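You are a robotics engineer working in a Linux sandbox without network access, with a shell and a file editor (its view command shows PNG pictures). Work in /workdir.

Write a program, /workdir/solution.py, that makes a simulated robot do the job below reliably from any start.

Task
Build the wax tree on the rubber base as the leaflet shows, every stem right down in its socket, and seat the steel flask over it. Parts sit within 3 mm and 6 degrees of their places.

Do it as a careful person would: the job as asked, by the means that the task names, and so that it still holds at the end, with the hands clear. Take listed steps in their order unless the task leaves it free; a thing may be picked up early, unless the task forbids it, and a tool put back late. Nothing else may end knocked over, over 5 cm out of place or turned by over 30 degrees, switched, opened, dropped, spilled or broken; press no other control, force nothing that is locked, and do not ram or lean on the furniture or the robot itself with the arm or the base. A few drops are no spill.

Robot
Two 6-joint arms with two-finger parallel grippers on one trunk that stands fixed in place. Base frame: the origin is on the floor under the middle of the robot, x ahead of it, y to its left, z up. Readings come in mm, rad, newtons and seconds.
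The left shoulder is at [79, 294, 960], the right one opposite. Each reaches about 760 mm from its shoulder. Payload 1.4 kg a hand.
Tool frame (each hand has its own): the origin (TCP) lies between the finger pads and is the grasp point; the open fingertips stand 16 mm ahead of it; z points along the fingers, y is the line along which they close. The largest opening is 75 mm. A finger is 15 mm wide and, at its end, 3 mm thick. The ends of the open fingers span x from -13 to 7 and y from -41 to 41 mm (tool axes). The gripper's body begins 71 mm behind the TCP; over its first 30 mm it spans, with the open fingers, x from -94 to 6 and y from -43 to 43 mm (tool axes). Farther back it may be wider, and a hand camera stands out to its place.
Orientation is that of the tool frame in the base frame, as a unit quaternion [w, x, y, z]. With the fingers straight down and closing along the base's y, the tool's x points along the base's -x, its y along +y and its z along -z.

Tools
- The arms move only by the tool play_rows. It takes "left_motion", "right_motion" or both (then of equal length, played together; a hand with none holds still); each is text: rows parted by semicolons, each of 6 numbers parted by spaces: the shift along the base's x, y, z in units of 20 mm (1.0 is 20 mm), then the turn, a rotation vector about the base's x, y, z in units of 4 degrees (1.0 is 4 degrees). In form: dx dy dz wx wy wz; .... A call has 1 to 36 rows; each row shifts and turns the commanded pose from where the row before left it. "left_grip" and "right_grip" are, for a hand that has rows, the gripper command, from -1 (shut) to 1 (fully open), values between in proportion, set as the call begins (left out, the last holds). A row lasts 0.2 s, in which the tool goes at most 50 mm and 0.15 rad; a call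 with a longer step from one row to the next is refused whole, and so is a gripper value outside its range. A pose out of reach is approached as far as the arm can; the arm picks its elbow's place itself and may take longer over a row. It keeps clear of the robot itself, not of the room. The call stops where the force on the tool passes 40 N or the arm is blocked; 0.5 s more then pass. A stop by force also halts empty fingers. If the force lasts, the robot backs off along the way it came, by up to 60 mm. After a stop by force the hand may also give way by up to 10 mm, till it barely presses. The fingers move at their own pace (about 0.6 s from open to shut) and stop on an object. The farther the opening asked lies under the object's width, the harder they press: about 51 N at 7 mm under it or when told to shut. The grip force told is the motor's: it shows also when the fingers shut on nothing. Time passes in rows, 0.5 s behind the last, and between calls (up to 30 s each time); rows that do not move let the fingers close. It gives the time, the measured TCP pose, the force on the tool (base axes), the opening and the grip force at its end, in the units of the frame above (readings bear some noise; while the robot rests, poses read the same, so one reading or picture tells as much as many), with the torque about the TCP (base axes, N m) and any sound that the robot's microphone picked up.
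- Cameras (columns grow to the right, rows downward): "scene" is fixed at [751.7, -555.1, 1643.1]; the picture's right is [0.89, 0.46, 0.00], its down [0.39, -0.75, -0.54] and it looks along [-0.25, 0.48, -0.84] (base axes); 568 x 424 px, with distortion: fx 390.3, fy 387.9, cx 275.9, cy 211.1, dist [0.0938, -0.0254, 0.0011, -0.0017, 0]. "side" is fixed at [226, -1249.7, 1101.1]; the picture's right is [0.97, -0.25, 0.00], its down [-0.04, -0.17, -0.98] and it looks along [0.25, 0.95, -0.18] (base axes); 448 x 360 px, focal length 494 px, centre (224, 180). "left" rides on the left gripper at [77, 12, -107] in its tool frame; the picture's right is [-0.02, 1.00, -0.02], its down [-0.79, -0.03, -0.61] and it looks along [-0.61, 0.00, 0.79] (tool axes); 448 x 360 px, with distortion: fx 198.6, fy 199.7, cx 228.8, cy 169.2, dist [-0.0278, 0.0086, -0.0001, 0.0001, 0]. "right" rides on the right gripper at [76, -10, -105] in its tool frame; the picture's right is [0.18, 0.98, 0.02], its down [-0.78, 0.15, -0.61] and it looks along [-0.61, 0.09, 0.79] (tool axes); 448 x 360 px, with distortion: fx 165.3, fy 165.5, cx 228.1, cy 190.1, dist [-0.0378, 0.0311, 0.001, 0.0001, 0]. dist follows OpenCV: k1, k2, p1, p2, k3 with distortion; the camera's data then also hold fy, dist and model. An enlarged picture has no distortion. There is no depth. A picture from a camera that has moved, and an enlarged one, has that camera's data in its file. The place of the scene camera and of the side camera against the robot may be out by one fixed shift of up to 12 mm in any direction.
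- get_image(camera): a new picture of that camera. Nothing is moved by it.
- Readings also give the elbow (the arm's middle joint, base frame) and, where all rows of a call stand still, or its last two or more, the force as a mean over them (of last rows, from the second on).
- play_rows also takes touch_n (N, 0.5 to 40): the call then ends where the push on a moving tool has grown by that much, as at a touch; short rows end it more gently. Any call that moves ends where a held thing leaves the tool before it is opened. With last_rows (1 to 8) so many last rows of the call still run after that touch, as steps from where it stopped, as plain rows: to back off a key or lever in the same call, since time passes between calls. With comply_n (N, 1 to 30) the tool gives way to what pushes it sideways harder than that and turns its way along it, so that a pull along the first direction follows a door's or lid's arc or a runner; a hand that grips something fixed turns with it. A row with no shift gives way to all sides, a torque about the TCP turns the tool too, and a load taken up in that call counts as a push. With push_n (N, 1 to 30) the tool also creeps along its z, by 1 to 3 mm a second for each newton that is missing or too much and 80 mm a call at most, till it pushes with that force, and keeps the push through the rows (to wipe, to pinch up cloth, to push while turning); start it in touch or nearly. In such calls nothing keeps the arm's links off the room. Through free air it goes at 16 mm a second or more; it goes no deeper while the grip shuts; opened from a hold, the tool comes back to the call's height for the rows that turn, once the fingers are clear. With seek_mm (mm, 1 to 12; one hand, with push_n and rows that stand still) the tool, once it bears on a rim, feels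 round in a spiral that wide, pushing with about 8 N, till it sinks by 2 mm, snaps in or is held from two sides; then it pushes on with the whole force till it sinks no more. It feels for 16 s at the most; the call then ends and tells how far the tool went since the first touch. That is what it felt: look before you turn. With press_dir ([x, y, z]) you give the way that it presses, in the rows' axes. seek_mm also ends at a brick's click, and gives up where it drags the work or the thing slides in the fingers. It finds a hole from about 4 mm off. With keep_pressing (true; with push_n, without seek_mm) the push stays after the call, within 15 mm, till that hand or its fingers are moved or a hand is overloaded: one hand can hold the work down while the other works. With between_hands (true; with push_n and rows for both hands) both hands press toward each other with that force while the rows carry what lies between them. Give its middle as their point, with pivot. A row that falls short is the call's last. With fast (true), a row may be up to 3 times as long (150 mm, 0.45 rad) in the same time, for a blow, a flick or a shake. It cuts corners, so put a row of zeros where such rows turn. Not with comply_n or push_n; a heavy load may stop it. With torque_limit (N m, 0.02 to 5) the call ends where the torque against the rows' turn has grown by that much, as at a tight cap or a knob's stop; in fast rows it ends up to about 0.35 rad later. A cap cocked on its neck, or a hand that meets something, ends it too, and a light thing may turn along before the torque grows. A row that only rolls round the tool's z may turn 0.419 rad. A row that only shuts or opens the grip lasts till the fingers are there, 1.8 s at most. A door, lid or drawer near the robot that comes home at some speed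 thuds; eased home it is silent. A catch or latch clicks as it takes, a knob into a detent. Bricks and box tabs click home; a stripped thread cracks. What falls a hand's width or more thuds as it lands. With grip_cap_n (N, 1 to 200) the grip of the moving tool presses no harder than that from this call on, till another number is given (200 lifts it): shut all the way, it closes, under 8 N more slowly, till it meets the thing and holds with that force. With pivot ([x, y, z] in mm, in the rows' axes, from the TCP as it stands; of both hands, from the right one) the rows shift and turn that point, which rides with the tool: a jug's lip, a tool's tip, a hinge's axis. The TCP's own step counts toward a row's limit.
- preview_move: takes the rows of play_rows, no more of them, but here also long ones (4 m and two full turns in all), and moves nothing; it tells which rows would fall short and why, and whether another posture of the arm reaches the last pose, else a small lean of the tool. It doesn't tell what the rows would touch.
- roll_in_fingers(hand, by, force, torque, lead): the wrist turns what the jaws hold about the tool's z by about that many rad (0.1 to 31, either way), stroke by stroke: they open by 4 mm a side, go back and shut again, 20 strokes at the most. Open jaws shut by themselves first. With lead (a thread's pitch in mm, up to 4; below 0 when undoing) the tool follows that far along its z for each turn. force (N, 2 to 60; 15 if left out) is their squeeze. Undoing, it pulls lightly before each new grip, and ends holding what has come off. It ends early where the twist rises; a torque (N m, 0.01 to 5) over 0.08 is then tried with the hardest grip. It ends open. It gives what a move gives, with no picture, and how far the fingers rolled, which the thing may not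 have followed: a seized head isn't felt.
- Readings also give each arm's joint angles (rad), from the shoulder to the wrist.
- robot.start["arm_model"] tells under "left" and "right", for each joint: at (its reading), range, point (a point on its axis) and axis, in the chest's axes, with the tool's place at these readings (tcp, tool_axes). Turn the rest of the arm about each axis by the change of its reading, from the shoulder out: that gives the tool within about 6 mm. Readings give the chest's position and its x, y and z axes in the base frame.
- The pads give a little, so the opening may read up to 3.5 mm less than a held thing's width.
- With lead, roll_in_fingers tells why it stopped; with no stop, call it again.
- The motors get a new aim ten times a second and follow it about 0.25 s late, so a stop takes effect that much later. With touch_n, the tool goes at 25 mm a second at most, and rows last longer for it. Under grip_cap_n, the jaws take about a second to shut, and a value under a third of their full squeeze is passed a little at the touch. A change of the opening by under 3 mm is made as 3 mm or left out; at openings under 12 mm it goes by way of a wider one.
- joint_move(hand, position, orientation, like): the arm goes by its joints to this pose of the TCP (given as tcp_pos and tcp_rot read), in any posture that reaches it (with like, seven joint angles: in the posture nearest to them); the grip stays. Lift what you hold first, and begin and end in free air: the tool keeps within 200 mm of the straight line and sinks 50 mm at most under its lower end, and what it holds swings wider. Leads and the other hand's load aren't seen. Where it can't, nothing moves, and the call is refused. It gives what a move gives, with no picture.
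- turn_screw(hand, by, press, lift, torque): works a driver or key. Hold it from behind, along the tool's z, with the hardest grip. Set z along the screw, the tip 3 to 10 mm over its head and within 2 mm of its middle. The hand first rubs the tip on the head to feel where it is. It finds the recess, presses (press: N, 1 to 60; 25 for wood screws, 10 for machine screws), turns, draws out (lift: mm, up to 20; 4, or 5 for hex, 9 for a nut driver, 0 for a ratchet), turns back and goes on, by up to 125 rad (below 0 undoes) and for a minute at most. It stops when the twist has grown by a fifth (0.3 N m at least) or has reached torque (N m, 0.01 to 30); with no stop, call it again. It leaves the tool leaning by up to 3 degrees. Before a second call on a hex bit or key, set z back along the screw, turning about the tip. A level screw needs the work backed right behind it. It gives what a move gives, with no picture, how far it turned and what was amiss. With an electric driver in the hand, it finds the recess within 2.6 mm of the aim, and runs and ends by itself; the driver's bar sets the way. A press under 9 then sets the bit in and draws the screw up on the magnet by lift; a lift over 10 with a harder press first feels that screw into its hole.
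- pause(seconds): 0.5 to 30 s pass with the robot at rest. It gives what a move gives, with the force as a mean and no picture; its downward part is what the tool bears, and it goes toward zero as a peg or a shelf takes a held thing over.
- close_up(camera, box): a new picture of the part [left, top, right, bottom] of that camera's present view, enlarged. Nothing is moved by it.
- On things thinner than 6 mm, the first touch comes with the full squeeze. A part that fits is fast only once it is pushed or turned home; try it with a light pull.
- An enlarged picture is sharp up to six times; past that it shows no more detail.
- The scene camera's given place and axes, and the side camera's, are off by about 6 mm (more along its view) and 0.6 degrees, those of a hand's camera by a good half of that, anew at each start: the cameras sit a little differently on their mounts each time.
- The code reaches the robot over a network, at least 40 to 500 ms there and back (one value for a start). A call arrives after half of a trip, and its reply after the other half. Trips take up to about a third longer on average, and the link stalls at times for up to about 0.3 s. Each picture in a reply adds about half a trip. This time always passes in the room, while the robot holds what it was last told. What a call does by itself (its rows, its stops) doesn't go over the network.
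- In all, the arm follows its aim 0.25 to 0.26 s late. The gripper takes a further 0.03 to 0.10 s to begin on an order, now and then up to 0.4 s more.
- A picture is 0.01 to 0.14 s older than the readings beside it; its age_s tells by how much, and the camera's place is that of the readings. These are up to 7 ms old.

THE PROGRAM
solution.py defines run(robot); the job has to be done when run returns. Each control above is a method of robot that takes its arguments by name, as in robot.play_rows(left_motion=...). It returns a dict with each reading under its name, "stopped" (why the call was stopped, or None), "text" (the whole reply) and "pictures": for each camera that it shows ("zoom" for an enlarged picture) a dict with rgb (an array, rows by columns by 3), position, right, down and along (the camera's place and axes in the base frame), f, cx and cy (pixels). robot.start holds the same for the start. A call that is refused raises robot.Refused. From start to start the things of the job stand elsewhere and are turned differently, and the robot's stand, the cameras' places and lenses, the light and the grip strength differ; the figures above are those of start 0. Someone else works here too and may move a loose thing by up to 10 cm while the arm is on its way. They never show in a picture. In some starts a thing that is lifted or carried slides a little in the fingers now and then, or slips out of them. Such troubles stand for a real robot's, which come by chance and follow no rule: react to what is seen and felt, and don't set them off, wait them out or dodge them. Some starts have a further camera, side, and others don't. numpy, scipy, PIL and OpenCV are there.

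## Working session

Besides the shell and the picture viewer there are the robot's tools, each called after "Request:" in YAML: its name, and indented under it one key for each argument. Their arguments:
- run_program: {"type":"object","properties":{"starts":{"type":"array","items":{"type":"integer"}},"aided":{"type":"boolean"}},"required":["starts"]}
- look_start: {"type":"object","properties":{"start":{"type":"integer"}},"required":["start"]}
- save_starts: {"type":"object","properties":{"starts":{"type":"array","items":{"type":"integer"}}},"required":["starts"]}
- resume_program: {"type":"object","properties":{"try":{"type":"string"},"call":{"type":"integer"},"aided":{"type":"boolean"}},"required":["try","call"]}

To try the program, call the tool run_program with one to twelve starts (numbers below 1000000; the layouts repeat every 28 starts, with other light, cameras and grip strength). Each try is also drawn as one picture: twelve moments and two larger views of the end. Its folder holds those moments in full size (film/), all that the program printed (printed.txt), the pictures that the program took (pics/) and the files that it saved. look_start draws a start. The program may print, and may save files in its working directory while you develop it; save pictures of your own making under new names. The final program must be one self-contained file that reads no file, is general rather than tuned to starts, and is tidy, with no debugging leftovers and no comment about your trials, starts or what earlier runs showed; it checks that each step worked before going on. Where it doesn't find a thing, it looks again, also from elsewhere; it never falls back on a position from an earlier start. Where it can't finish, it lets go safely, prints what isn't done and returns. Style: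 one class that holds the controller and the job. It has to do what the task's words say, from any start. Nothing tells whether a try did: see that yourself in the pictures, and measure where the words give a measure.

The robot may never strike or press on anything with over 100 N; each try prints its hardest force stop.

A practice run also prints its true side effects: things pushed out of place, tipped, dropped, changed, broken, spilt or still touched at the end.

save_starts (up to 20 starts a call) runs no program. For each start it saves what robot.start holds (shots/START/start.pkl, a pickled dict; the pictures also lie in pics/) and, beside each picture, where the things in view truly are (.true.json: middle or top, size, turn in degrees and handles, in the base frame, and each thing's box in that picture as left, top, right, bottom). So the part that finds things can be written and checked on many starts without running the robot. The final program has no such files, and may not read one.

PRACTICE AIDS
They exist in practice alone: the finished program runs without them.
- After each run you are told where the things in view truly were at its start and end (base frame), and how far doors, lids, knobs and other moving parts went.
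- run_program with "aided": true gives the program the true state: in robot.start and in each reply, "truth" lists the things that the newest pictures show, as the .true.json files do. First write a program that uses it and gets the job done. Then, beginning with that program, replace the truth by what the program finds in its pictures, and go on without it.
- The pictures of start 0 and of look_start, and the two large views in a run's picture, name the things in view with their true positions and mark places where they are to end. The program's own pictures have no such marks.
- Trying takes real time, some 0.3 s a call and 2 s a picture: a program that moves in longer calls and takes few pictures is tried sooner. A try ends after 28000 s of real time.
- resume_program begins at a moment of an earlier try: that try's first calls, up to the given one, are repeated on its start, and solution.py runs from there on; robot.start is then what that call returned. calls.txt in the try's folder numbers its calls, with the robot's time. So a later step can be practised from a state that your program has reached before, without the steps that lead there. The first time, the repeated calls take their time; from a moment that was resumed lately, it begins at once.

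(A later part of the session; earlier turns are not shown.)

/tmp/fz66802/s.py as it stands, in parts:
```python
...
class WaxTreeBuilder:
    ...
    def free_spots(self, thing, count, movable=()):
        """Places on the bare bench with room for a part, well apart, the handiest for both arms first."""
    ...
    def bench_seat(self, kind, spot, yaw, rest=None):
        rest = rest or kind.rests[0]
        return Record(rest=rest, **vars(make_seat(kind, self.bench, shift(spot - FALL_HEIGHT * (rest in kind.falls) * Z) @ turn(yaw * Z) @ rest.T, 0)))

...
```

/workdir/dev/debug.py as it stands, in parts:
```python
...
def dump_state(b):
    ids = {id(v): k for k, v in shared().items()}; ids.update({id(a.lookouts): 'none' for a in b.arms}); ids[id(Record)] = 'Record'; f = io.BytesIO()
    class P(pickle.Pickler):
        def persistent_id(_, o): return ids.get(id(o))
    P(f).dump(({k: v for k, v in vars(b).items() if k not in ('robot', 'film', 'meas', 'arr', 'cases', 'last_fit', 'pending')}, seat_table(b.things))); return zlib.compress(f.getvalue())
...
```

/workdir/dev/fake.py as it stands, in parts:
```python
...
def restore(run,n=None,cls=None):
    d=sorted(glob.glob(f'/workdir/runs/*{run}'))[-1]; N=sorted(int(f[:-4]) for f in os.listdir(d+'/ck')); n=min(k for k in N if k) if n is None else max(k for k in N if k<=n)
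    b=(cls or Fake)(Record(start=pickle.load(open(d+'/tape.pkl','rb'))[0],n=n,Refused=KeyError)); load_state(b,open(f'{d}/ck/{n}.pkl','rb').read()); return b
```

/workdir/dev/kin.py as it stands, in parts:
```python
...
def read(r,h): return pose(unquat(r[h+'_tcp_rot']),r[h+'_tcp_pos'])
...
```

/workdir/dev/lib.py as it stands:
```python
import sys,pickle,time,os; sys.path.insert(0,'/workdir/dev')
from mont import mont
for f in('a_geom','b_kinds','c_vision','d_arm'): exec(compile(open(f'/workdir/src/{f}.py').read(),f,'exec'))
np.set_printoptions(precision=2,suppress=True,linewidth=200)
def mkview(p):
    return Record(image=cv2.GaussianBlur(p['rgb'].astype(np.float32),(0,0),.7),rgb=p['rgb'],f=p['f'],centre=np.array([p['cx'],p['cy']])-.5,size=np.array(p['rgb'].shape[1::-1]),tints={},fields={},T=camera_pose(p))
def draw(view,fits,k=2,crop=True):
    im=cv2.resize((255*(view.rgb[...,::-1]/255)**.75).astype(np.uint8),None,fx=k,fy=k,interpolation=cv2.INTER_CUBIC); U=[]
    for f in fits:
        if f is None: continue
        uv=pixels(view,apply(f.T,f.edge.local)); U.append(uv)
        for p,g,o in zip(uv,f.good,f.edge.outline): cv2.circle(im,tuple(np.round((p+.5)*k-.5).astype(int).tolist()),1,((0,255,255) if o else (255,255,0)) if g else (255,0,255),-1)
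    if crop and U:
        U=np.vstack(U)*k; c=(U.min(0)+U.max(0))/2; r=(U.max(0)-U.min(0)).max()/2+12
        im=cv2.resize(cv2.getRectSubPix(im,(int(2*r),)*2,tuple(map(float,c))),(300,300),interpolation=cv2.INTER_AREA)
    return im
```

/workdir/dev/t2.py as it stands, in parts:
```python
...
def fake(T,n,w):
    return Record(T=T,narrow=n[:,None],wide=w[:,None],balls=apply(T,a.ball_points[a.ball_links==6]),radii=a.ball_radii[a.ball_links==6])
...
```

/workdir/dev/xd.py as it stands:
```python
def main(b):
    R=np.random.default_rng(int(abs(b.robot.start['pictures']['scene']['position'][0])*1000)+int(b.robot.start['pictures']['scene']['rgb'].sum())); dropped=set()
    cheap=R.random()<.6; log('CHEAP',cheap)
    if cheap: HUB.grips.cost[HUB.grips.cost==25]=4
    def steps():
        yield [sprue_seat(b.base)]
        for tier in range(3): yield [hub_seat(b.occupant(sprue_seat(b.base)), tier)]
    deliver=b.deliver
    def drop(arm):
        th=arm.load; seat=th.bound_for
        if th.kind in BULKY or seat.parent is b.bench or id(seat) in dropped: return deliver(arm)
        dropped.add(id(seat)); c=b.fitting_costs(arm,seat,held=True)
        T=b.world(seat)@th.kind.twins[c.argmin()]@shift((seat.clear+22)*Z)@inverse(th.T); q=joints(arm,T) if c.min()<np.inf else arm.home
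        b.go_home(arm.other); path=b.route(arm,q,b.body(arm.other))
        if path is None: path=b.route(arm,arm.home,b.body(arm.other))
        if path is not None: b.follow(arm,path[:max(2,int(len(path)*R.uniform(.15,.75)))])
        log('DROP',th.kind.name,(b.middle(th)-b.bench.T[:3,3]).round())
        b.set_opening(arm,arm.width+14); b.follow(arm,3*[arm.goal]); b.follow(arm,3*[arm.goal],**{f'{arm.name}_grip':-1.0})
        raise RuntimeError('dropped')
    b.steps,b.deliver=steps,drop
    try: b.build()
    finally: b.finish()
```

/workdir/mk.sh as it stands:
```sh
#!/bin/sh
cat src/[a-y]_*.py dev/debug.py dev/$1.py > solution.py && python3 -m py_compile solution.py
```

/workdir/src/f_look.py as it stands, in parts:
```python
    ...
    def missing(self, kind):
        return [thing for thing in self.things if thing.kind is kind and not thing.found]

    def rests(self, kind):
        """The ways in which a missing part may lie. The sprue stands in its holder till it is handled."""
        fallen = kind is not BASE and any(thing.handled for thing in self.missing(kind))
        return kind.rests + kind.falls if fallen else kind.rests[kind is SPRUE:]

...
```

Request:
run_program:
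  starts: [1,4,6,9,11,14,17,19,21,25]

```text
start 1: the program ran to its end; ended at 0 s after 0 calls; force stops 0; side effects: none; picture: runs/053_start1/film.png
truly, at the start (base frame, mm): rubber sprue base middle [414.0, -59.0, 752.0], turned 90.0 degrees; square wax sprue middle [543.0, -147.0, 809.0], turned 130.0 degrees; wax sprue hub middle [264.0, -209.0, 758.0], turned -169.0 degrees; signet ring pattern middle [346.0, 114.0, 744.0], turned -33.0 degrees; signet ring pattern middle [268.0, -64.0, 744.0], turned 159.0 degrees; signet ring pattern middle [330.0, 184.0, 744.0], turned -87.0 degrees; signet ring pattern middle [256.0, 124.0, 744.0], turned -91.0 degrees; wax sprue hub middle [563.0, 9.0, 758.0], turned 32.0 degrees; wide band pattern middle [508.0, 177.0, 765.0], turned -25.0 degrees; wide band pattern middle [459.0, 194.0, 765.0], turned 6.0 degrees; wide band pattern middle [444.0, 153.0, 765.0], turned 168.0 degrees; wide band pattern middle [538.0, 260.0, 765.0], turned 94.0 degrees; wax sprue hub middle [343.0, -194.0, 758.0], turned 5.0 degrees; solitaire pattern middle [474.0, 236.0, 766.0], turned -85.0 degrees; solitaire pattern middle [523.0, 218.0, 766.0], turned 24.0 degrees; solitaire pattern middle [489.0, 277.0, 766.0], turned 118.0 degrees
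truly, at the end (base frame, mm): rubber sprue base middle [414.0, -59.0, 752.0], turned 90.0 degrees; square wax sprue middle [543.0, -147.0, 809.0], turned 130.0 degrees; wax sprue hub middle [264.0, -209.0, 758.0], turned -169.0 degrees; signet ring pattern middle [346.0, 114.0, 744.0], turned -33.0 degrees; signet ring pattern middle [268.0, -64.0, 744.0], turned 159.0 degrees; signet ring pattern middle [330.0, 184.0, 744.0], turned -87.0 degrees; signet ring pattern middle [256.0, 124.0, 744.0], turned -91.0 degrees; wax sprue hub middle [563.0, 9.0, 758.0], turned 32.0 degrees; wide band pattern middle [508.0, 177.0, 765.0], turned -25.0 degrees; wide band pattern middle [459.0, 194.0, 765.0], turned 6.0 degrees; wide band pattern middle [444.0, 153.0, 765.0], turned 168.0 degrees; wide band pattern middle [538.0, 260.0, 765.0], turned 94.0 degrees; wax sprue hub middle [343.0, -194.0, 758.0], turned 5.0 degrees; solitaire pattern middle [474.0, 236.0, 766.0], turned -85.0 degrees; solitaire pattern middle [523.0, 218.0, 766.0], turned 24.0 degrees; solitaire pattern middle [489.0, 277.0, 766.0], turned 118.0 degrees
Not done (no headway). Not in place: flask, sprue, hub, hub, hub, signet ring, wide band, solitaire, signet ring, wide band, solitaire, signet ring, wide band, solitaire, signet ring, wide band, solitaire.
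AttributeError: Can't get local object 'main.<locals>.steps'
seated 0 calls 0 time 0 wait 0 peak 204 MB

start 4: the program ran to its end; ended at 0 s after 0 calls; force stops 0; side effects: none; picture: runs/053_start4/film.png
truly, at the start (base frame, mm): rubber sprue base middle [440.0, -81.0, 745.0], turned -176.0 degrees; square wax sprue middle [482.0, -170.0, 802.0], turned -159.0 degrees; wax sprue hub middle [259.0, -48.0, 751.0], turned 62.0 degrees; signet ring pattern middle [237.0, 115.0, 737.0], turned 141.0 degrees; signet ring pattern middle [337.0, -107.0, 737.0], turned -14.0 degrees; signet ring pattern middle [552.0, 211.0, 737.0], turned -136.0 degrees; signet ring pattern middle [347.0, -43.0, 737.0], turned -94.0 degrees; wax sprue hub middle [395.0, -212.0, 751.0], turned 150.0 degrees; wide band pattern middle [445.0, 87.0, 758.0], turned -11.0 degrees; wide band pattern middle [418.0, 186.0, 758.0], turned -170.0 degrees; wide band pattern middle [457.0, 130.0, 758.0], turned -107.0 degrees; wide band pattern middle [480.0, 214.0, 758.0], turned 33.0 degrees; wax sprue hub middle [532.0, 75.0, 751.0], turned 179.0 degrees; solitaire pattern middle [395.0, 101.0, 759.0], turned 158.0 degrees; solitaire pattern middle [407.0, 143.0, 759.0], turned 136.0 degrees; solitaire pattern middle [469.0, 172.0, 759.0], turned -101.0 degrees
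truly, at the end (base frame, mm): rubber sprue base middle [440.0, -81.0, 745.0], turned -176.0 degrees; square wax sprue middle [482.0, -170.0, 802.0], turned -159.0 degrees; wax sprue hub middle [259.0, -48.0, 751.0], turned 62.0 degrees; signet ring pattern middle [237.0, 115.0, 737.0], turned 141.0 degrees; signet ring pattern middle [337.0, -107.0, 737.0], turned -14.0 degrees; signet ring pattern middle [552.0, 211.0, 737.0], turned -136.0 degrees; signet ring pattern middle [347.0, -43.0, 737.0], turned -94.0 degrees; wax sprue hub middle [395.0, -212.0, 751.0], turned 150.0 degrees; wide band pattern middle [445.0, 87.0, 758.0], turned -11.0 degrees; wide band pattern middle [418.0, 186.0, 758.0], turned -170.0 degrees; wide band pattern middle [457.0, 130.0, 758.0], turned -107.0 degrees; wide band pattern middle [480.0, 214.0, 758.0], turned 33.0 degrees; wax sprue hub middle [532.0, 75.0, 751.0], turned 179.0 degrees; solitaire pattern middle [395.0, 101.0, 759.0], turned 158.0 degrees; solitaire pattern middle [407.0, 143.0, 759.0], turned 136.0 degrees; solitaire pattern middle [469.0, 172.0, 759.0], turned -101.0 degrees
Not done (no headway). Not in place: flask, sprue, hub, hub, hub, signet ring, wide band, solitaire, signet ring, wide band, solitaire, signet ring, wide band, solitaire, signet ring, wide band, solitaire.
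AttributeError: Can't get local object 'main.<locals>.steps'
seated 0 calls 0 time 0 wait 0 peak 204 MB

start 6: the program ran to its end; ended at 0 s after 0 calls; force stops 0; side effects: none; picture: runs/053_start6/film.png
truly, at the start (base frame, mm): rubber sprue base middle [499.0, 33.0, 747.0], turned -162.0 degrees; square wax sprue middle [460.0, -134.0, 804.0], turned -56.0 degrees; wax sprue hub middle [333.0, 69.0, 753.0], turned -119.0 degrees; signet ring pattern middle [616.0, 139.0, 740.0], turned 74.0 degrees; signet ring pattern middle [647.0, 217.0, 740.0], turned -80.0 degrees; signet ring pattern middle [661.0, 304.0, 740.0], turned 101.0 degrees; signet ring pattern middle [536.0, -65.0, 740.0], turned -92.0 degrees; wax sprue hub middle [443.0, -336.0, 753.0], turned 93.0 degrees; wide band pattern middle [483.0, 268.0, 761.0], turned -89.0 degrees; wide band pattern middle [432.0, 261.0, 761.0], turned -60.0 degrees; wide band pattern middle [489.0, 224.0, 761.0], turned 58.0 degrees; wide band pattern middle [443.0, 173.0, 761.0], turned 91.0 degrees; wax sprue hub middle [388.0, -35.0, 753.0], turned -127.0 degrees; solitaire pattern middle [477.0, 311.0, 761.0], turned 37.0 degrees; solitaire pattern middle [426.0, 304.0, 761.0], turned 81.0 degrees; solitaire pattern middle [438.0, 217.0, 761.0], turned -170.0 degrees
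truly, at the end (base frame, mm): rubber sprue base middle [499.0, 33.0, 747.0], turned -162.0 degrees; square wax sprue middle [460.0, -134.0, 804.0], turned -56.0 degrees; wax sprue hub middle [333.0, 69.0, 753.0], turned -119.0 degrees; signet ring pattern middle [616.0, 139.0, 740.0], turned 74.0 degrees; signet ring pattern middle [647.0, 217.0, 740.0], turned -80.0 degrees; signet ring pattern middle [661.0, 304.0, 740.0], turned 101.0 degrees; signet ring pattern middle [536.0, -65.0, 740.0], turned -92.0 degrees; wax sprue hub middle [443.0, -336.0, 753.0], turned 93.0 degrees; wide band pattern middle [483.0, 268.0, 761.0], turned -89.0 degrees; wide band pattern middle [432.0, 261.0, 761.0], turned -60.0 degrees; wide band pattern middle [489.0, 224.0, 761.0], turned 58.0 degrees; wide band pattern middle [443.0, 173.0, 761.0], turned 91.0 degrees; wax sprue hub middle [388.0, -35.0, 753.0], turned -127.0 degrees; solitaire pattern middle [477.0, 311.0, 761.0], turned 37.0 degrees; solitaire pattern middle [426.0, 304.0, 761.0], turned 81.0 degrees; solitaire pattern middle [438.0, 217.0, 761.0], turned -170.0 degrees
Not done (no headway). Not in place: flask, sprue, hub, hub, hub, signet ring, wide band, solitaire, signet ring, wide band, solitaire, signet ring, wide band, solitaire, signet ring, wide band, solitaire.
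AttributeError: Can't get local object 'main.<locals>.steps'
seated 0 calls 0 time 0 wait 0 peak 204 MB

start 9: the program ran to its end; ended at 8 s after 6 calls; force stops 0; side effects: none; picture: runs/053_start9/film.png
truly, at the start (base frame, mm): rubber sprue base middle [409.0, 69.0, 755.0], turned -163.0 degrees; square wax sprue middle [593.0, -131.0, 812.0], turned 135.0 degrees; wax sprue hub middle [310.0, 172.0, 761.0], turned 128.0 degrees; signet ring pattern middle [613.0, 28.0, 747.0], turned -115.0 degrees; signet ring pattern middle [324.0, -104.0, 747.0], turned 20.0 degrees; signet ring pattern middle [403.0, 380.0, 747.0], turned 60.0 degrees; signet ring pattern middle [609.0, 102.0, 747.0], turned -91.0 degrees; wax sprue hub middle [528.0, -37.0, 761.0], turned 103.0 degrees; wide band pattern middle [479.0, 218.0, 769.0], turned -10.0 degrees; wide band pattern middle [485.0, 262.0, 769.0], turned -130.0 degrees; wide band pattern middle [428.0, 225.0, 769.0], turned -84.0 degrees; wide band pattern middle [422.0, 181.0, 769.0], turned -11.0 degrees; wax sprue hub middle [359.0, -176.0, 761.0], turned 102.0 degrees; solitaire pattern middle [433.0, 268.0, 769.0], turned 109.0 degrees; solitaire pattern middle [490.0, 306.0, 769.0], turned 53.0 degrees; solitaire pattern middle [438.0, 312.0, 769.0], turned -34.0 degrees
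truly, at the end (base frame, mm): rubber sprue base middle [409.0, 69.0, 755.0], turned -163.0 degrees; square wax sprue middle [593.0, -131.0, 812.0], turned 135.0 degrees; wax sprue hub middle [310.0, 172.0, 761.0], turned 128.0 degrees; signet ring pattern middle [613.0, 28.0, 747.0], turned -115.0 degrees; signet ring pattern middle [324.0, -104.0, 747.0], turned 20.0 degrees; signet ring pattern middle [403.0, 380.0, 747.0], turned 60.0 degrees; signet ring pattern middle [609.0, 102.0, 747.0], turned -91.0 degrees; wax sprue hub middle [528.0, -37.0, 761.0], turned 103.0 degrees; wide band pattern middle [479.0, 218.0, 769.0], turned -10.0 degrees; wide band pattern middle [485.0, 262.0, 769.0], turned -130.0 degrees; wide band pattern middle [428.0, 225.0, 769.0], turned -84.0 degrees; wide band pattern middle [422.0, 181.0, 769.0], turned -11.0 degrees; wax sprue hub middle [359.0, -176.0, 761.0], turned 102.0 degrees; solitaire pattern middle [433.0, 268.0, 769.0], turned 109.0 degrees; solitaire pattern middle [490.0, 306.0, 769.0], turned 53.0 degrees; solitaire pattern middle [438.0, 312.0, 769.0], turned -34.0 degrees
Not done (no headway). Not in place: flask, sprue, hub, hub, hub, signet ring, wide band, solitaire, signet ring, wide band, solitaire, signet ring, wide band, solitaire, signet ring, wide band, solitaire.
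AttributeError: Can't get local object 'main.<locals>.steps'
seated 0 calls 6 time 5 wait 5 peak 204 MB

start 11: the program ran to its end; ended at 0 s after 0 calls; force stops 0; side effects: none; picture: runs/053_start11/film.png
truly, at the start (base frame, mm): rubber sprue base middle [410.0, 46.0, 750.0], turned -138.0 degrees; square wax sprue middle [416.0, -173.0, 808.0], turned -15.0 degrees; wax sprue hub middle [510.0, -113.0, 756.0], turned -82.0 degrees; signet ring pattern middle [535.0, -14.0, 743.0], turned 128.0 degrees; signet ring pattern middle [380.0, 368.0, 743.0], turned 125.0 degrees; signet ring pattern middle [239.0, 251.0, 743.0], turned 110.0 degrees; signet ring pattern middle [602.0, -89.0, 743.0], turned 33.0 degrees; wax sprue hub middle [442.0, -112.0, 756.0], turned 105.0 degrees; wide band pattern middle [418.0, 304.0, 764.0], turned 171.0 degrees; wide band pattern middle [446.0, 221.0, 764.0], turned -86.0 degrees; wide band pattern middle [397.0, 204.0, 764.0], turned -57.0 degrees; wide band pattern middle [411.0, 163.0, 764.0], turned 178.0 degrees; wax sprue hub middle [285.0, -211.0, 756.0], turned 30.0 degrees; solitaire pattern middle [369.0, 288.0, 765.0], turned 142.0 degrees; solitaire pattern middle [432.0, 263.0, 765.0], turned -132.0 degrees; solitaire pattern middle [383.0, 246.0, 765.0], turned 5.0 degrees
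truly, at the end (base frame, mm): rubber sprue base middle [410.0, 46.0, 750.0], turned -138.0 degrees; square wax sprue middle [416.0, -173.0, 808.0], turned -15.0 degrees; wax sprue hub middle [510.0, -113.0, 756.0], turned -82.0 degrees; signet ring pattern middle [535.0, -14.0, 743.0], turned 128.0 degrees; signet ring pattern middle [380.0, 368.0, 743.0], turned 125.0 degrees; signet ring pattern middle [239.0, 251.0, 743.0], turned 110.0 degrees; signet ring pattern middle [602.0, -89.0, 743.0], turned 33.0 degrees; wax sprue hub middle [442.0, -112.0, 756.0], turned 105.0 degrees; wide band pattern middle [418.0, 304.0, 764.0], turned 171.0 degrees; wide band pattern middle [446.0, 221.0, 764.0], turned -86.0 degrees; wide band pattern middle [397.0, 204.0, 764.0], turned -57.0 degrees; wide band pattern middle [411.0, 163.0, 764.0], turned 178.0 degrees; wax sprue hub middle [285.0, -211.0, 756.0], turned 30.0 degrees; solitaire pattern middle [369.0, 288.0, 765.0], turned 142.0 degrees; solitaire pattern middle [432.0, 263.0, 765.0], turned -132.0 degrees; solitaire pattern middle [383.0, 246.0, 765.0], turned 5.0 degrees
Not done (no headway). Not in place: flask, sprue, hub, hub, hub, signet ring, wide band, solitaire, signet ring, wide band, solitaire, signet ring, wide band, solitaire, signet ring, wide band, solitaire.
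AttributeError: Can't get local object 'main.<locals>.steps'
seated 0 calls 0 time 1 wait 0 peak 204 MB

start 14: the program ran to its end; ended at 4 s after 3 calls; force stops 0; side effects: none; picture: runs/053_start14/film.png
truly, at the start (base frame, mm): rubber sprue base middle [418.0, 10.0, 745.0], turned -54.0 degrees; square wax sprue middle [561.0, -162.0, 802.0], turned 125.0 degrees; wax sprue hub middle [261.0, -162.0, 751.0], turned -144.0 degrees; signet ring pattern middle [259.0, 140.0, 737.0], turned 47.0 degrees; signet ring pattern middle [584.0, 129.0, 737.0], turned 165.0 degrees; signet ring pattern middle [255.0, 71.0, 737.0], turned 24.0 degrees; signet ring pattern middle [564.0, 345.0, 737.0], turned 70.0 degrees; wax sprue hub middle [507.0, -110.0, 751.0], turned 178.0 degrees; wide band pattern middle [502.0, 252.0, 758.0], turned -84.0 degrees; wide band pattern middle [502.0, 208.0, 758.0], turned 168.0 degrees; wide band pattern middle [503.0, 164.0, 758.0], turned -157.0 degrees; wide band pattern middle [451.0, 163.0, 758.0], turned -31.0 degrees; wax sprue hub middle [437.0, -154.0, 751.0], turned -101.0 degrees; solitaire pattern middle [501.0, 296.0, 759.0], turned 36.0 degrees; solitaire pattern middle [449.0, 295.0, 759.0], turned 76.0 degrees; solitaire pattern middle [450.0, 251.0, 759.0], turned -70.0 degrees
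truly, at the end (base frame, mm): rubber sprue base middle [418.0, 10.0, 745.0], turned -54.0 degrees; square wax sprue middle [561.0, -162.0, 802.0], turned 125.0 degrees; wax sprue hub middle [261.0, -162.0, 751.0], turned -144.0 degrees; signet ring pattern middle [259.0, 140.0, 737.0], turned 47.0 degrees; signet ring pattern middle [584.0, 129.0, 737.0], turned 165.0 degrees; signet ring pattern middle [255.0, 71.0, 737.0], turned 24.0 degrees; signet ring pattern middle [564.0, 345.0, 737.0], turned 70.0 degrees; wax sprue hub middle [507.0, -110.0, 751.0], turned 178.0 degrees; wide band pattern middle [502.0, 252.0, 758.0], turned -84.0 degrees; wide band pattern middle [502.0, 208.0, 758.0], turned 168.0 degrees; wide band pattern middle [503.0, 164.0, 758.0], turned -157.0 degrees; wide band pattern middle [451.0, 163.0, 758.0], turned -31.0 degrees; wax sprue hub middle [437.0, -154.0, 751.0], turned -101.0 degrees; solitaire pattern middle [501.0, 296.0, 759.0], turned 36.0 degrees; solitaire pattern middle [449.0, 295.0, 759.0], turned 76.0 degrees; solitaire pattern middle [450.0, 251.0, 759.0], turned -70.0 degrees
Not done (no headway). Not in place: flask, sprue, hub, hub, hub, signet ring, wide band, solitaire, signet ring, wide band, solitaire, signet ring, wide band, solitaire, signet ring, wide band, solitaire.
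AttributeError: Can't get local object 'main.<locals>.steps'
seated 0 calls 3 time 3 wait 2 peak 204 MB

start 17: the program ran to its end; ended at 4 s after 3 calls; force stops 0; side effects: none; picture: runs/053_start17/film.png
truly, at the start (base frame, mm): rubber sprue base middle [601.0, -151.0, 759.0], turned -101.0 degrees; square wax sprue middle [533.0, -290.0, 817.0], turned 146.0 degrees; wax sprue hub middle [517.0, -419.0, 765.0], turned 57.0 degrees; signet ring pattern middle [672.0, 35.0, 752.0], turned 62.0 degrees; signet ring pattern middle [499.0, -155.0, 752.0], turned 22.0 degrees; signet ring pattern middle [729.0, 212.0, 752.0], turned 139.0 degrees; signet ring pattern middle [604.0, -45.0, 752.0], turned -70.0 degrees; wax sprue hub middle [433.0, -252.0, 765.0], turned 114.0 degrees; wide band pattern middle [526.0, 117.0, 773.0], turned -31.0 degrees; wide band pattern middle [578.0, 162.0, 773.0], turned -71.0 degrees; wide band pattern middle [527.0, 73.0, 773.0], turned 121.0 degrees; wide band pattern middle [578.0, 118.0, 773.0], turned -1.0 degrees; wax sprue hub middle [427.0, -123.0, 765.0], turned 139.0 degrees; solitaire pattern middle [526.0, 161.0, 773.0], turned 96.0 degrees; solitaire pattern middle [527.0, 29.0, 773.0], turned 106.0 degrees; solitaire pattern middle [579.0, 74.0, 773.0], turned 16.0 degrees
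truly, at the end (base frame, mm): rubber sprue base middle [601.0, -151.0, 759.0], turned -101.0 degrees; square wax sprue middle [533.0, -290.0, 817.0], turned 146.0 degrees; wax sprue hub middle [517.0, -419.0, 765.0], turned 57.0 degrees; signet ring pattern middle [672.0, 35.0, 752.0], turned 62.0 degrees; signet ring pattern middle [499.0, -155.0, 752.0], turned 22.0 degrees; signet ring pattern middle [729.0, 212.0, 752.0], turned 139.0 degrees; signet ring pattern middle [604.0, -45.0, 752.0], turned -70.0 degrees; wax sprue hub middle [433.0, -252.0, 765.0], turned 114.0 degrees; wide band pattern middle [526.0, 117.0, 773.0], turned -31.0 degrees; wide band pattern middle [578.0, 162.0, 773.0], turned -71.0 degrees; wide band pattern middle [527.0, 73.0, 773.0], turned 121.0 degrees; wide band pattern middle [578.0, 118.0, 773.0], turned -1.0 degrees; wax sprue hub middle [427.0, -123.0, 765.0], turned 139.0 degrees; solitaire pattern middle [526.0, 161.0, 773.0], turned 96.0 degrees; solitaire pattern middle [527.0, 29.0, 773.0], turned 106.0 degrees; solitaire pattern middle [579.0, 74.0, 773.0], turned 16.0 degrees
Not done (no headway). Not in place: flask, sprue, hub, hub, hub, signet ring, wide band, solitaire, signet ring, wide band, solitaire, signet ring, wide band, solitaire, signet ring, wide band, solitaire.
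AttributeError: Can't get local object 'main.<locals>.steps'
seated 0 calls 3 time 3 wait 2 peak 204 MB

start 19: the program ran to its end; ended at 4 s after 3 calls; force stops 0; side effects: none; picture: runs/053_start19/film.png
truly, at the start (base frame, mm): rubber sprue base middle [416.0, 64.0, 746.0], turned 19.0 degrees; square wax sprue middle [615.0, -127.0, 804.0], turned -158.0 degrees; wax sprue hub middle [382.0, -66.0, 752.0], turned -7.0 degrees; signet ring pattern middle [654.0, 125.0, 739.0], turned 58.0 degrees; signet ring pattern middle [573.0, 134.0, 739.0], turned 146.0 degrees; signet ring pattern middle [599.0, 289.0, 739.0], turned 125.0 degrees; signet ring pattern middle [269.0, -75.0, 739.0], turned -100.0 degrees; wax sprue hub middle [371.0, -267.0, 752.0], turned 57.0 degrees; wide band pattern middle [454.0, 319.0, 760.0], turned -67.0 degrees; wide band pattern middle [473.0, 219.0, 760.0], turned 69.0 degrees; wide band pattern middle [424.0, 237.0, 760.0], turned 34.0 degrees; wide band pattern middle [488.0, 260.0, 760.0], turned -157.0 degrees; wax sprue hub middle [534.0, -178.0, 752.0], turned 92.0 degrees; solitaire pattern middle [503.0, 302.0, 761.0], turned 25.0 degrees; solitaire pattern middle [458.0, 178.0, 761.0], turned 142.0 degrees; solitaire pattern middle [409.0, 195.0, 761.0], turned 18.0 degrees
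truly, at the end (base frame, mm): rubber sprue base middle [416.0, 64.0, 746.0], turned 19.0 degrees; square wax sprue middle [615.0, -127.0, 804.0], turned -158.0 degrees; wax sprue hub middle [382.0, -66.0, 752.0], turned -7.0 degrees; signet ring pattern middle [654.0, 125.0, 739.0], turned 58.0 degrees; signet ring pattern middle [573.0, 134.0, 739.0], turned 146.0 degrees; signet ring pattern middle [599.0, 289.0, 739.0], turned 125.0 degrees; signet ring pattern middle [269.0, -75.0, 739.0], turned -100.0 degrees; wax sprue hub middle [371.0, -267.0, 752.0], turned 57.0 degrees; wide band pattern middle [454.0, 319.0, 760.0], turned -67.0 degrees; wide band pattern middle [473.0, 219.0, 760.0], turned 69.0 degrees; wide band pattern middle [424.0, 237.0, 760.0], turned 34.0 degrees; wide band pattern middle [488.0, 260.0, 760.0], turned -157.0 degrees; wax sprue hub middle [534.0, -178.0, 752.0], turned 92.0 degrees; solitaire pattern middle [503.0, 302.0, 761.0], turned 25.0 degrees; solitaire pattern middle [458.0, 178.0, 761.0], turned 142.0 degrees; solitaire pattern middle [409.0, 195.0, 761.0], turned 18.0 degrees
Not done (no headway). Not in place: flask, sprue, hub, hub, hub, signet ring, wide band, solitaire, signet ring, wide band, solitaire, signet ring, wide band, solitaire, signet ring, wide band, solitaire.
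AttributeError: Can't get local object 'main.<locals>.steps'
seated 0 calls 3 time 3 wait 2 peak 204 MB

start 21: the program ran to its end; ended at 0 s after 0 calls; force stops 0; side effects: none; picture: runs/053_start21/film.png
truly, at the start (base frame, mm): rubber sprue base middle [473.0, 59.0, 743.0], turned -34.0 degrees; square wax sprue middle [476.0, -87.0, 801.0], turned -115.0 degrees; wax sprue hub middle [478.0, 256.0, 749.0], turned 155.0 degrees; signet ring pattern middle [425.0, 201.0, 736.0], turned -84.0 degrees; signet ring pattern middle [515.0, 478.0, 736.0], turned 11.0 degrees; signet ring pattern middle [269.0, 104.0, 736.0], turned 148.0 degrees; signet ring pattern middle [479.0, 307.0, 736.0], turned 100.0 degrees; wax sprue hub middle [302.0, -194.0, 749.0], turned 109.0 degrees; wide band pattern middle [308.0, 361.0, 757.0], turned -177.0 degrees; wide band pattern middle [372.0, 337.0, 757.0], turned 104.0 degrees; wide band pattern middle [357.0, 379.0, 757.0], turned -85.0 degrees; wide band pattern middle [338.0, 278.0, 757.0], turned 155.0 degrees; wax sprue hub middle [351.0, -116.0, 749.0], turned -131.0 degrees; solitaire pattern middle [354.0, 237.0, 757.0], turned -9.0 degrees; solitaire pattern middle [323.0, 319.0, 757.0], turned -126.0 degrees; solitaire pattern middle [387.0, 296.0, 757.0], turned 6.0 degrees
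truly, at the end (base frame, mm): rubber sprue base middle [473.0, 59.0, 743.0], turned -34.0 degrees; square wax sprue middle [476.0, -87.0, 801.0], turned -115.0 degrees; wax sprue hub middle [478.0, 256.0, 749.0], turned 155.0 degrees; signet ring pattern middle [425.0, 201.0, 736.0], turned -84.0 degrees; signet ring pattern middle [515.0, 478.0, 736.0], turned 11.0 degrees; signet ring pattern middle [269.0, 104.0, 736.0], turned 148.0 degrees; signet ring pattern middle [479.0, 307.0, 736.0], turned 100.0 degrees; wax sprue hub middle [302.0, -194.0, 749.0], turned 109.0 degrees; wide band pattern middle [308.0, 361.0, 757.0], turned -177.0 degrees; wide band pattern middle [372.0, 337.0, 757.0], turned 104.0 degrees; wide band pattern middle [357.0, 379.0, 757.0], turned -85.0 degrees; wide band pattern middle [338.0, 278.0, 757.0], turned 155.0 degrees; wax sprue hub middle [351.0, -116.0, 749.0], turned -131.0 degrees; solitaire pattern middle [354.0, 237.0, 757.0], turned -9.0 degrees; solitaire pattern middle [323.0, 319.0, 757.0], turned -126.0 degrees; solitaire pattern middle [387.0, 296.0, 757.0], turned 6.0 degrees
Not done (no headway). Not in place: flask, sprue, hub, hub, hub, signet ring, wide band, solitaire, signet ring, wide band, solitaire, signet ring, wide band, solitaire, signet ring, wide band, solitaire.
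AttributeError: Can't get local object 'main.<locals>.steps'
seated 0 calls 0 time 1 wait 0 peak 202 MB

start 25: the program ran to its end; ended at 4 s after 3 calls; force stops 0; side effects: none; picture: runs/053_start25/film.png
truly, at the start (base frame, mm): rubber sprue base middle [592.0, -81.0, 759.0], turned 15.0 degrees; square wax sprue middle [716.0, -130.0, 817.0], turned 168.0 degrees; wax sprue hub middle [735.0, -22.0, 765.0], turned -13.0 degrees; signet ring pattern middle [288.0, 209.0, 752.0], turned 135.0 degrees; signet ring pattern middle [605.0, 97.0, 752.0], turned 4.0 degrees; signet ring pattern middle [620.0, 318.0, 752.0], turned -18.0 degrees; signet ring pattern middle [655.0, 63.0, 752.0], turned -71.0 degrees; wax sprue hub middle [454.0, 31.0, 765.0], turned 43.0 degrees; wide band pattern middle [527.0, 225.0, 773.0], turned 158.0 degrees; wide band pattern middle [489.0, 190.0, 773.0], turned -158.0 degrees; wide band pattern middle [519.0, 157.0, 773.0], turned -179.0 degrees; wide band pattern middle [587.0, 160.0, 773.0], turned 124.0 degrees; wax sprue hub middle [554.0, -170.0, 765.0], turned 156.0 degrees; solitaire pattern middle [497.0, 257.0, 774.0], turned -100.0 degrees; solitaire pattern middle [557.0, 193.0, 774.0], turned 148.0 degrees; solitaire pattern middle [459.0, 222.0, 774.0], turned -59.0 degrees
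truly, at the end (base frame, mm): rubber sprue base middle [592.0, -81.0, 759.0], turned 15.0 degrees; square wax sprue middle [716.0, -130.0, 817.0], turned 168.0 degrees; wax sprue hub middle [735.0, -22.0, 765.0], turned -13.0 degrees; signet ring pattern middle [288.0, 209.0, 752.0], turned 135.0 degrees; signet ring pattern middle [605.0, 97.0, 752.0], turned 4.0 degrees; signet ring pattern middle [620.0, 318.0, 752.0], turned -18.0 degrees; signet ring pattern middle [655.0, 63.0, 752.0], turned -71.0 degrees; wax sprue hub middle [454.0, 31.0, 765.0], turned 43.0 degrees; wide band pattern middle [527.0, 225.0, 773.0], turned 158.0 degrees; wide band pattern middle [489.0, 190.0, 773.0], turned -158.0 degrees; wide band pattern middle [519.0, 157.0, 773.0], turned -179.0 degrees; wide band pattern middle [587.0, 160.0, 773.0], turned 124.0 degrees; wax sprue hub middle [554.0, -170.0, 765.0], turned 156.0 degrees; solitaire pattern middle [497.0, 257.0, 774.0], turned -100.0 degrees; solitaire pattern middle [557.0, 193.0, 774.0], turned 148.0 degrees; solitaire pattern middle [459.0, 222.0, 774.0], turned -59.0 degrees
Not done (no headway). Not in place: flask, sprue, hub, hub, hub, signet ring, wide band, solitaire, signet ring, wide band, solitaire, signet ring, wide band, solitaire, signet ring, wide band, solitaire.
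AttributeError: Can't get local object 'main.<locals>.steps'
seated 0 calls 3 time 3 wait 2 peak 204 MB
```

```bash
cd /workdir && sed -i 's/    b.steps,b.deliver=steps,drop/    type(b).steps,type(b).deliver=staticmethod(steps),staticmethod(drop)/' dev/xd.py && ./mk.sh xd && cat dev/fake.py | head -60
```

```text
# offline builder with ideal perception, from surveyed states
exec(open('/workdir/dev/lib.py').read())
import glob,traceback
def log(*a):
    if VERB: print(*a,flush=True)
VERB=0
exec(compile(''.join(open(f).read() for f in sorted(glob.glob('/workdir/src/[e-y]_*.py'))),'cls','exec'))
def thaw(d,cls=WaxTreeBuilder):
    S,W=pickle.load(open(d+'/state.pkl','rb')); st=pickle.load(open(d+'/tape.pkl','rb'))[0]
    b=cls(Record(start=st,n=0,Refused=KeyError)); b.doubt=S['doubt']
    for f,s in zip(b.frames,S['frames']):
        for k,v in s.items(): setattr(f,k,(None if v is None else b.frames[v]) if k=='parent' else f.kind.rests[1 if f.kind is SPRUE else v] if k=='rest' else v if v.ndim else v.item())
    for a in b.arms: b.refresh(a)
    b.surveyed=True
    for t in b.things: t.sure, t.witness = t.found, np.zeros(3)
    for name,rgb,f,c,T,_ in W:
        cam=Record(parent=b.bench,T=T,slot=slice(0,6),motion=np.eye(6))
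        b.chart(Record(image=cv2.GaussianBlur(cv2.resize(rgb,None,fx=2,fy=2).astype(np.float32),(0,0),.7),f=f,centre=c,size=2*np.array(rgb.shape[1::-1]),camera=cam))
    return b
def mapim(b):
    im=cv2.applyColorMap((255*np.sqrt(b.clutter/360)).astype(np.uint8),cv2.COLORMAP_JET); im[b.bare>0]=140; im[b.bare>1]=210; im=cv2.resize(im,None,fx=2,fy=2,interpolation=0)
    for t in b.known():
        i,j=cells(b.surface(t)); im[2*i,2*j]={'red':(0,0,255),'green':(0,120,0)}.get(t.kind.colour,(0,0,0))
    return im[::-1,::-1][20:,40:-40].copy()
class Fake(WaxTreeBuilder):
    reply={'left_gripper_force':0,'right_gripper_force':0}
    def play(s,arm,aims,**k):
        s.robot.n+=1; s.rows=getattr(s,'rows',0)+len(aims); arm.errors*=0; arm.trim=np.zeros(6); arm.read=np.array(arm.goal); s.refresh(arm)
        if leeway(arm,arm.goal)<-.03: log('LIMIT',arm.name,arm.goal)
        g=k.get(arm.name+'_grip')
        if g is not None: arm.width=(g+1)*37.5 if g>-1 else s.closing
    def look(s,cam,things): s.robot.n+=1; return np.ones(len(things),bool)
    def watch(s,arm,things): return s.look(0,things)
    def grasp(s,arm,thing,grip): s.closing=grip.width; super().grasp(arm,thing,grip)
    def check_turn(s,t): pass
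    def scan(s,c): pass
    def get_bearings(s,c,n): pass
    def draw(s,t,arm,hook,pull):
        s.search=lambda k:0; super().draw(t,arm,hook,pull); del s.search; t.found=t.sure=True; t.T=t.T@turn(.8*Z) if t.rest.holder else shift(pull)@t.T
    def is_stuck(s,a): return False
    def read_hole(s,c): return True
    def find_in_hand(s,a): return True
    def checkpoint(s):
        if s.failures>6: raise KeyError('gave up')
    def note_arrival(s,*a): pass
    def note_fit(s,*a): pass
    def slide(s,arm,T,pace=4): super().slide(arm,T,pace)
_d=open('/workdir/dev/debug.py').read(); exec(_d[_d.index('import io, zlib'):_d.index('LOG = open')])
def restore(run,n=None,cls=None):
    d=sorted(glob.glob(f'/workdir/runs/*{run}'))[-1]; N=sorted(int(f[:-4]) for f in os.listdir(d+'/ck')); n=min(k for k in N if k) if n is None else max(k for k in N if k<=n)
    b=(cls or Fake)(Record(start=pickle.load(open(d+'/tape.pkl','rb'))[0],n=n,Refused=KeyError)); load_state(b,open(f'{d}/ck/{n}.pkl','rb').read()); return b
```

```bash
cd /workdir && export OMP_NUM_THREADS=1 OPENBLAS_NUM_THREADS=1 && cat > /tmp/t1.py <<'EOF'
exec(open('/workdir/dev/fake.py').read())
exec(open('/workdir/dev/xd.py').read())
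def log(*a):
    if a[0] in('PICK','DROP','PASS','SET','INSERT','ASIDE','SEARCH') or 'TROUBLE' in a[0]: print(*a)
class F(Fake):
    def checkpoint(s):
        dump_state(s); super().checkpoint()
    def set_opening(s,arm,w): s.closing=0; super().set_opening(arm,w)
    def search(s,kind):
        for t in s.missing(kind): t.found=t.sure=True; t.parent=s.bench; t.T=s.bench_seat(kind,s.free_spots(t,3)[1],1.).T; t.rest=kind.rests[0]
b=restore('050_start92',None,F); main(b)
EOF
timeout 500 python3 /tmp/t1.py 2>&1 | tail -32
```

```text
PICK base [ 396. -118.  748.] right 5.5 [ -0.   -0.   -1.    1.  -53.2  25.5] pitch 90
SET base [345.   -55.   736.31] right
PICK sprue [ 434. -319.  806.] right 9.9 [-0.3  0.  -0.9 21.9  0.  68.8] pitch 70
DROP sprue [ 421. -215.  168.]
TROUBLE [132] dropped
PICK sprue [310. 100. 741.] right 9.9 [  0.8   0.   -0.6 -52.6  -0.   57. ] pitch 50
INSERT sprue right [-0. -0.  1.]
PICK hub [ 280. -232.  753.] left 16.1 [-0.6  0.  -0.8 20.  -0.  31.6] pitch 50
DROP hub [424.   1. 129.]
TROUBLE [181] dropped
PICK hub [465. -65. 753.] right 16.1 [-0.6  0.  -0.8 20.   0.  31.6] pitch 50
INSERT hub right [-0. -0.  1.]
PICK hub [540. -96. 753.] left 16.1 [-0.6  0.  -0.8 20.   0.  31.6] pitch 50
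DROP hub [511.  38. 101.]
TROUBLE [240] dropped
PICK hub [465. -65. 753.] left 16.1 [-0.6  0.  -0.8 20.  -0.  31.6] pitch 50
INSERT hub left [-0. -0.  1.]
PICK hub [ 488. -399.  753.] right 16.1 [-0.5  0.  -0.9 15.8  0.  34.5] pitch 60
DROP hub [ 435. -141.  237.]
TROUBLE [296] dropped
PICK hub [465. -65. 753.] right 16.1 [-0.5  0.  -0.9 15.8  0.  34.5] pitch 60
INSERT hub right [-0. -0.  1.]
Not done (no headway). Not in place: flask, signet ring, wide band, solitaire, signet ring, wide band, solitaire, signet ring, wide band, solitaire, signet ring, wide band, solitaire.
```

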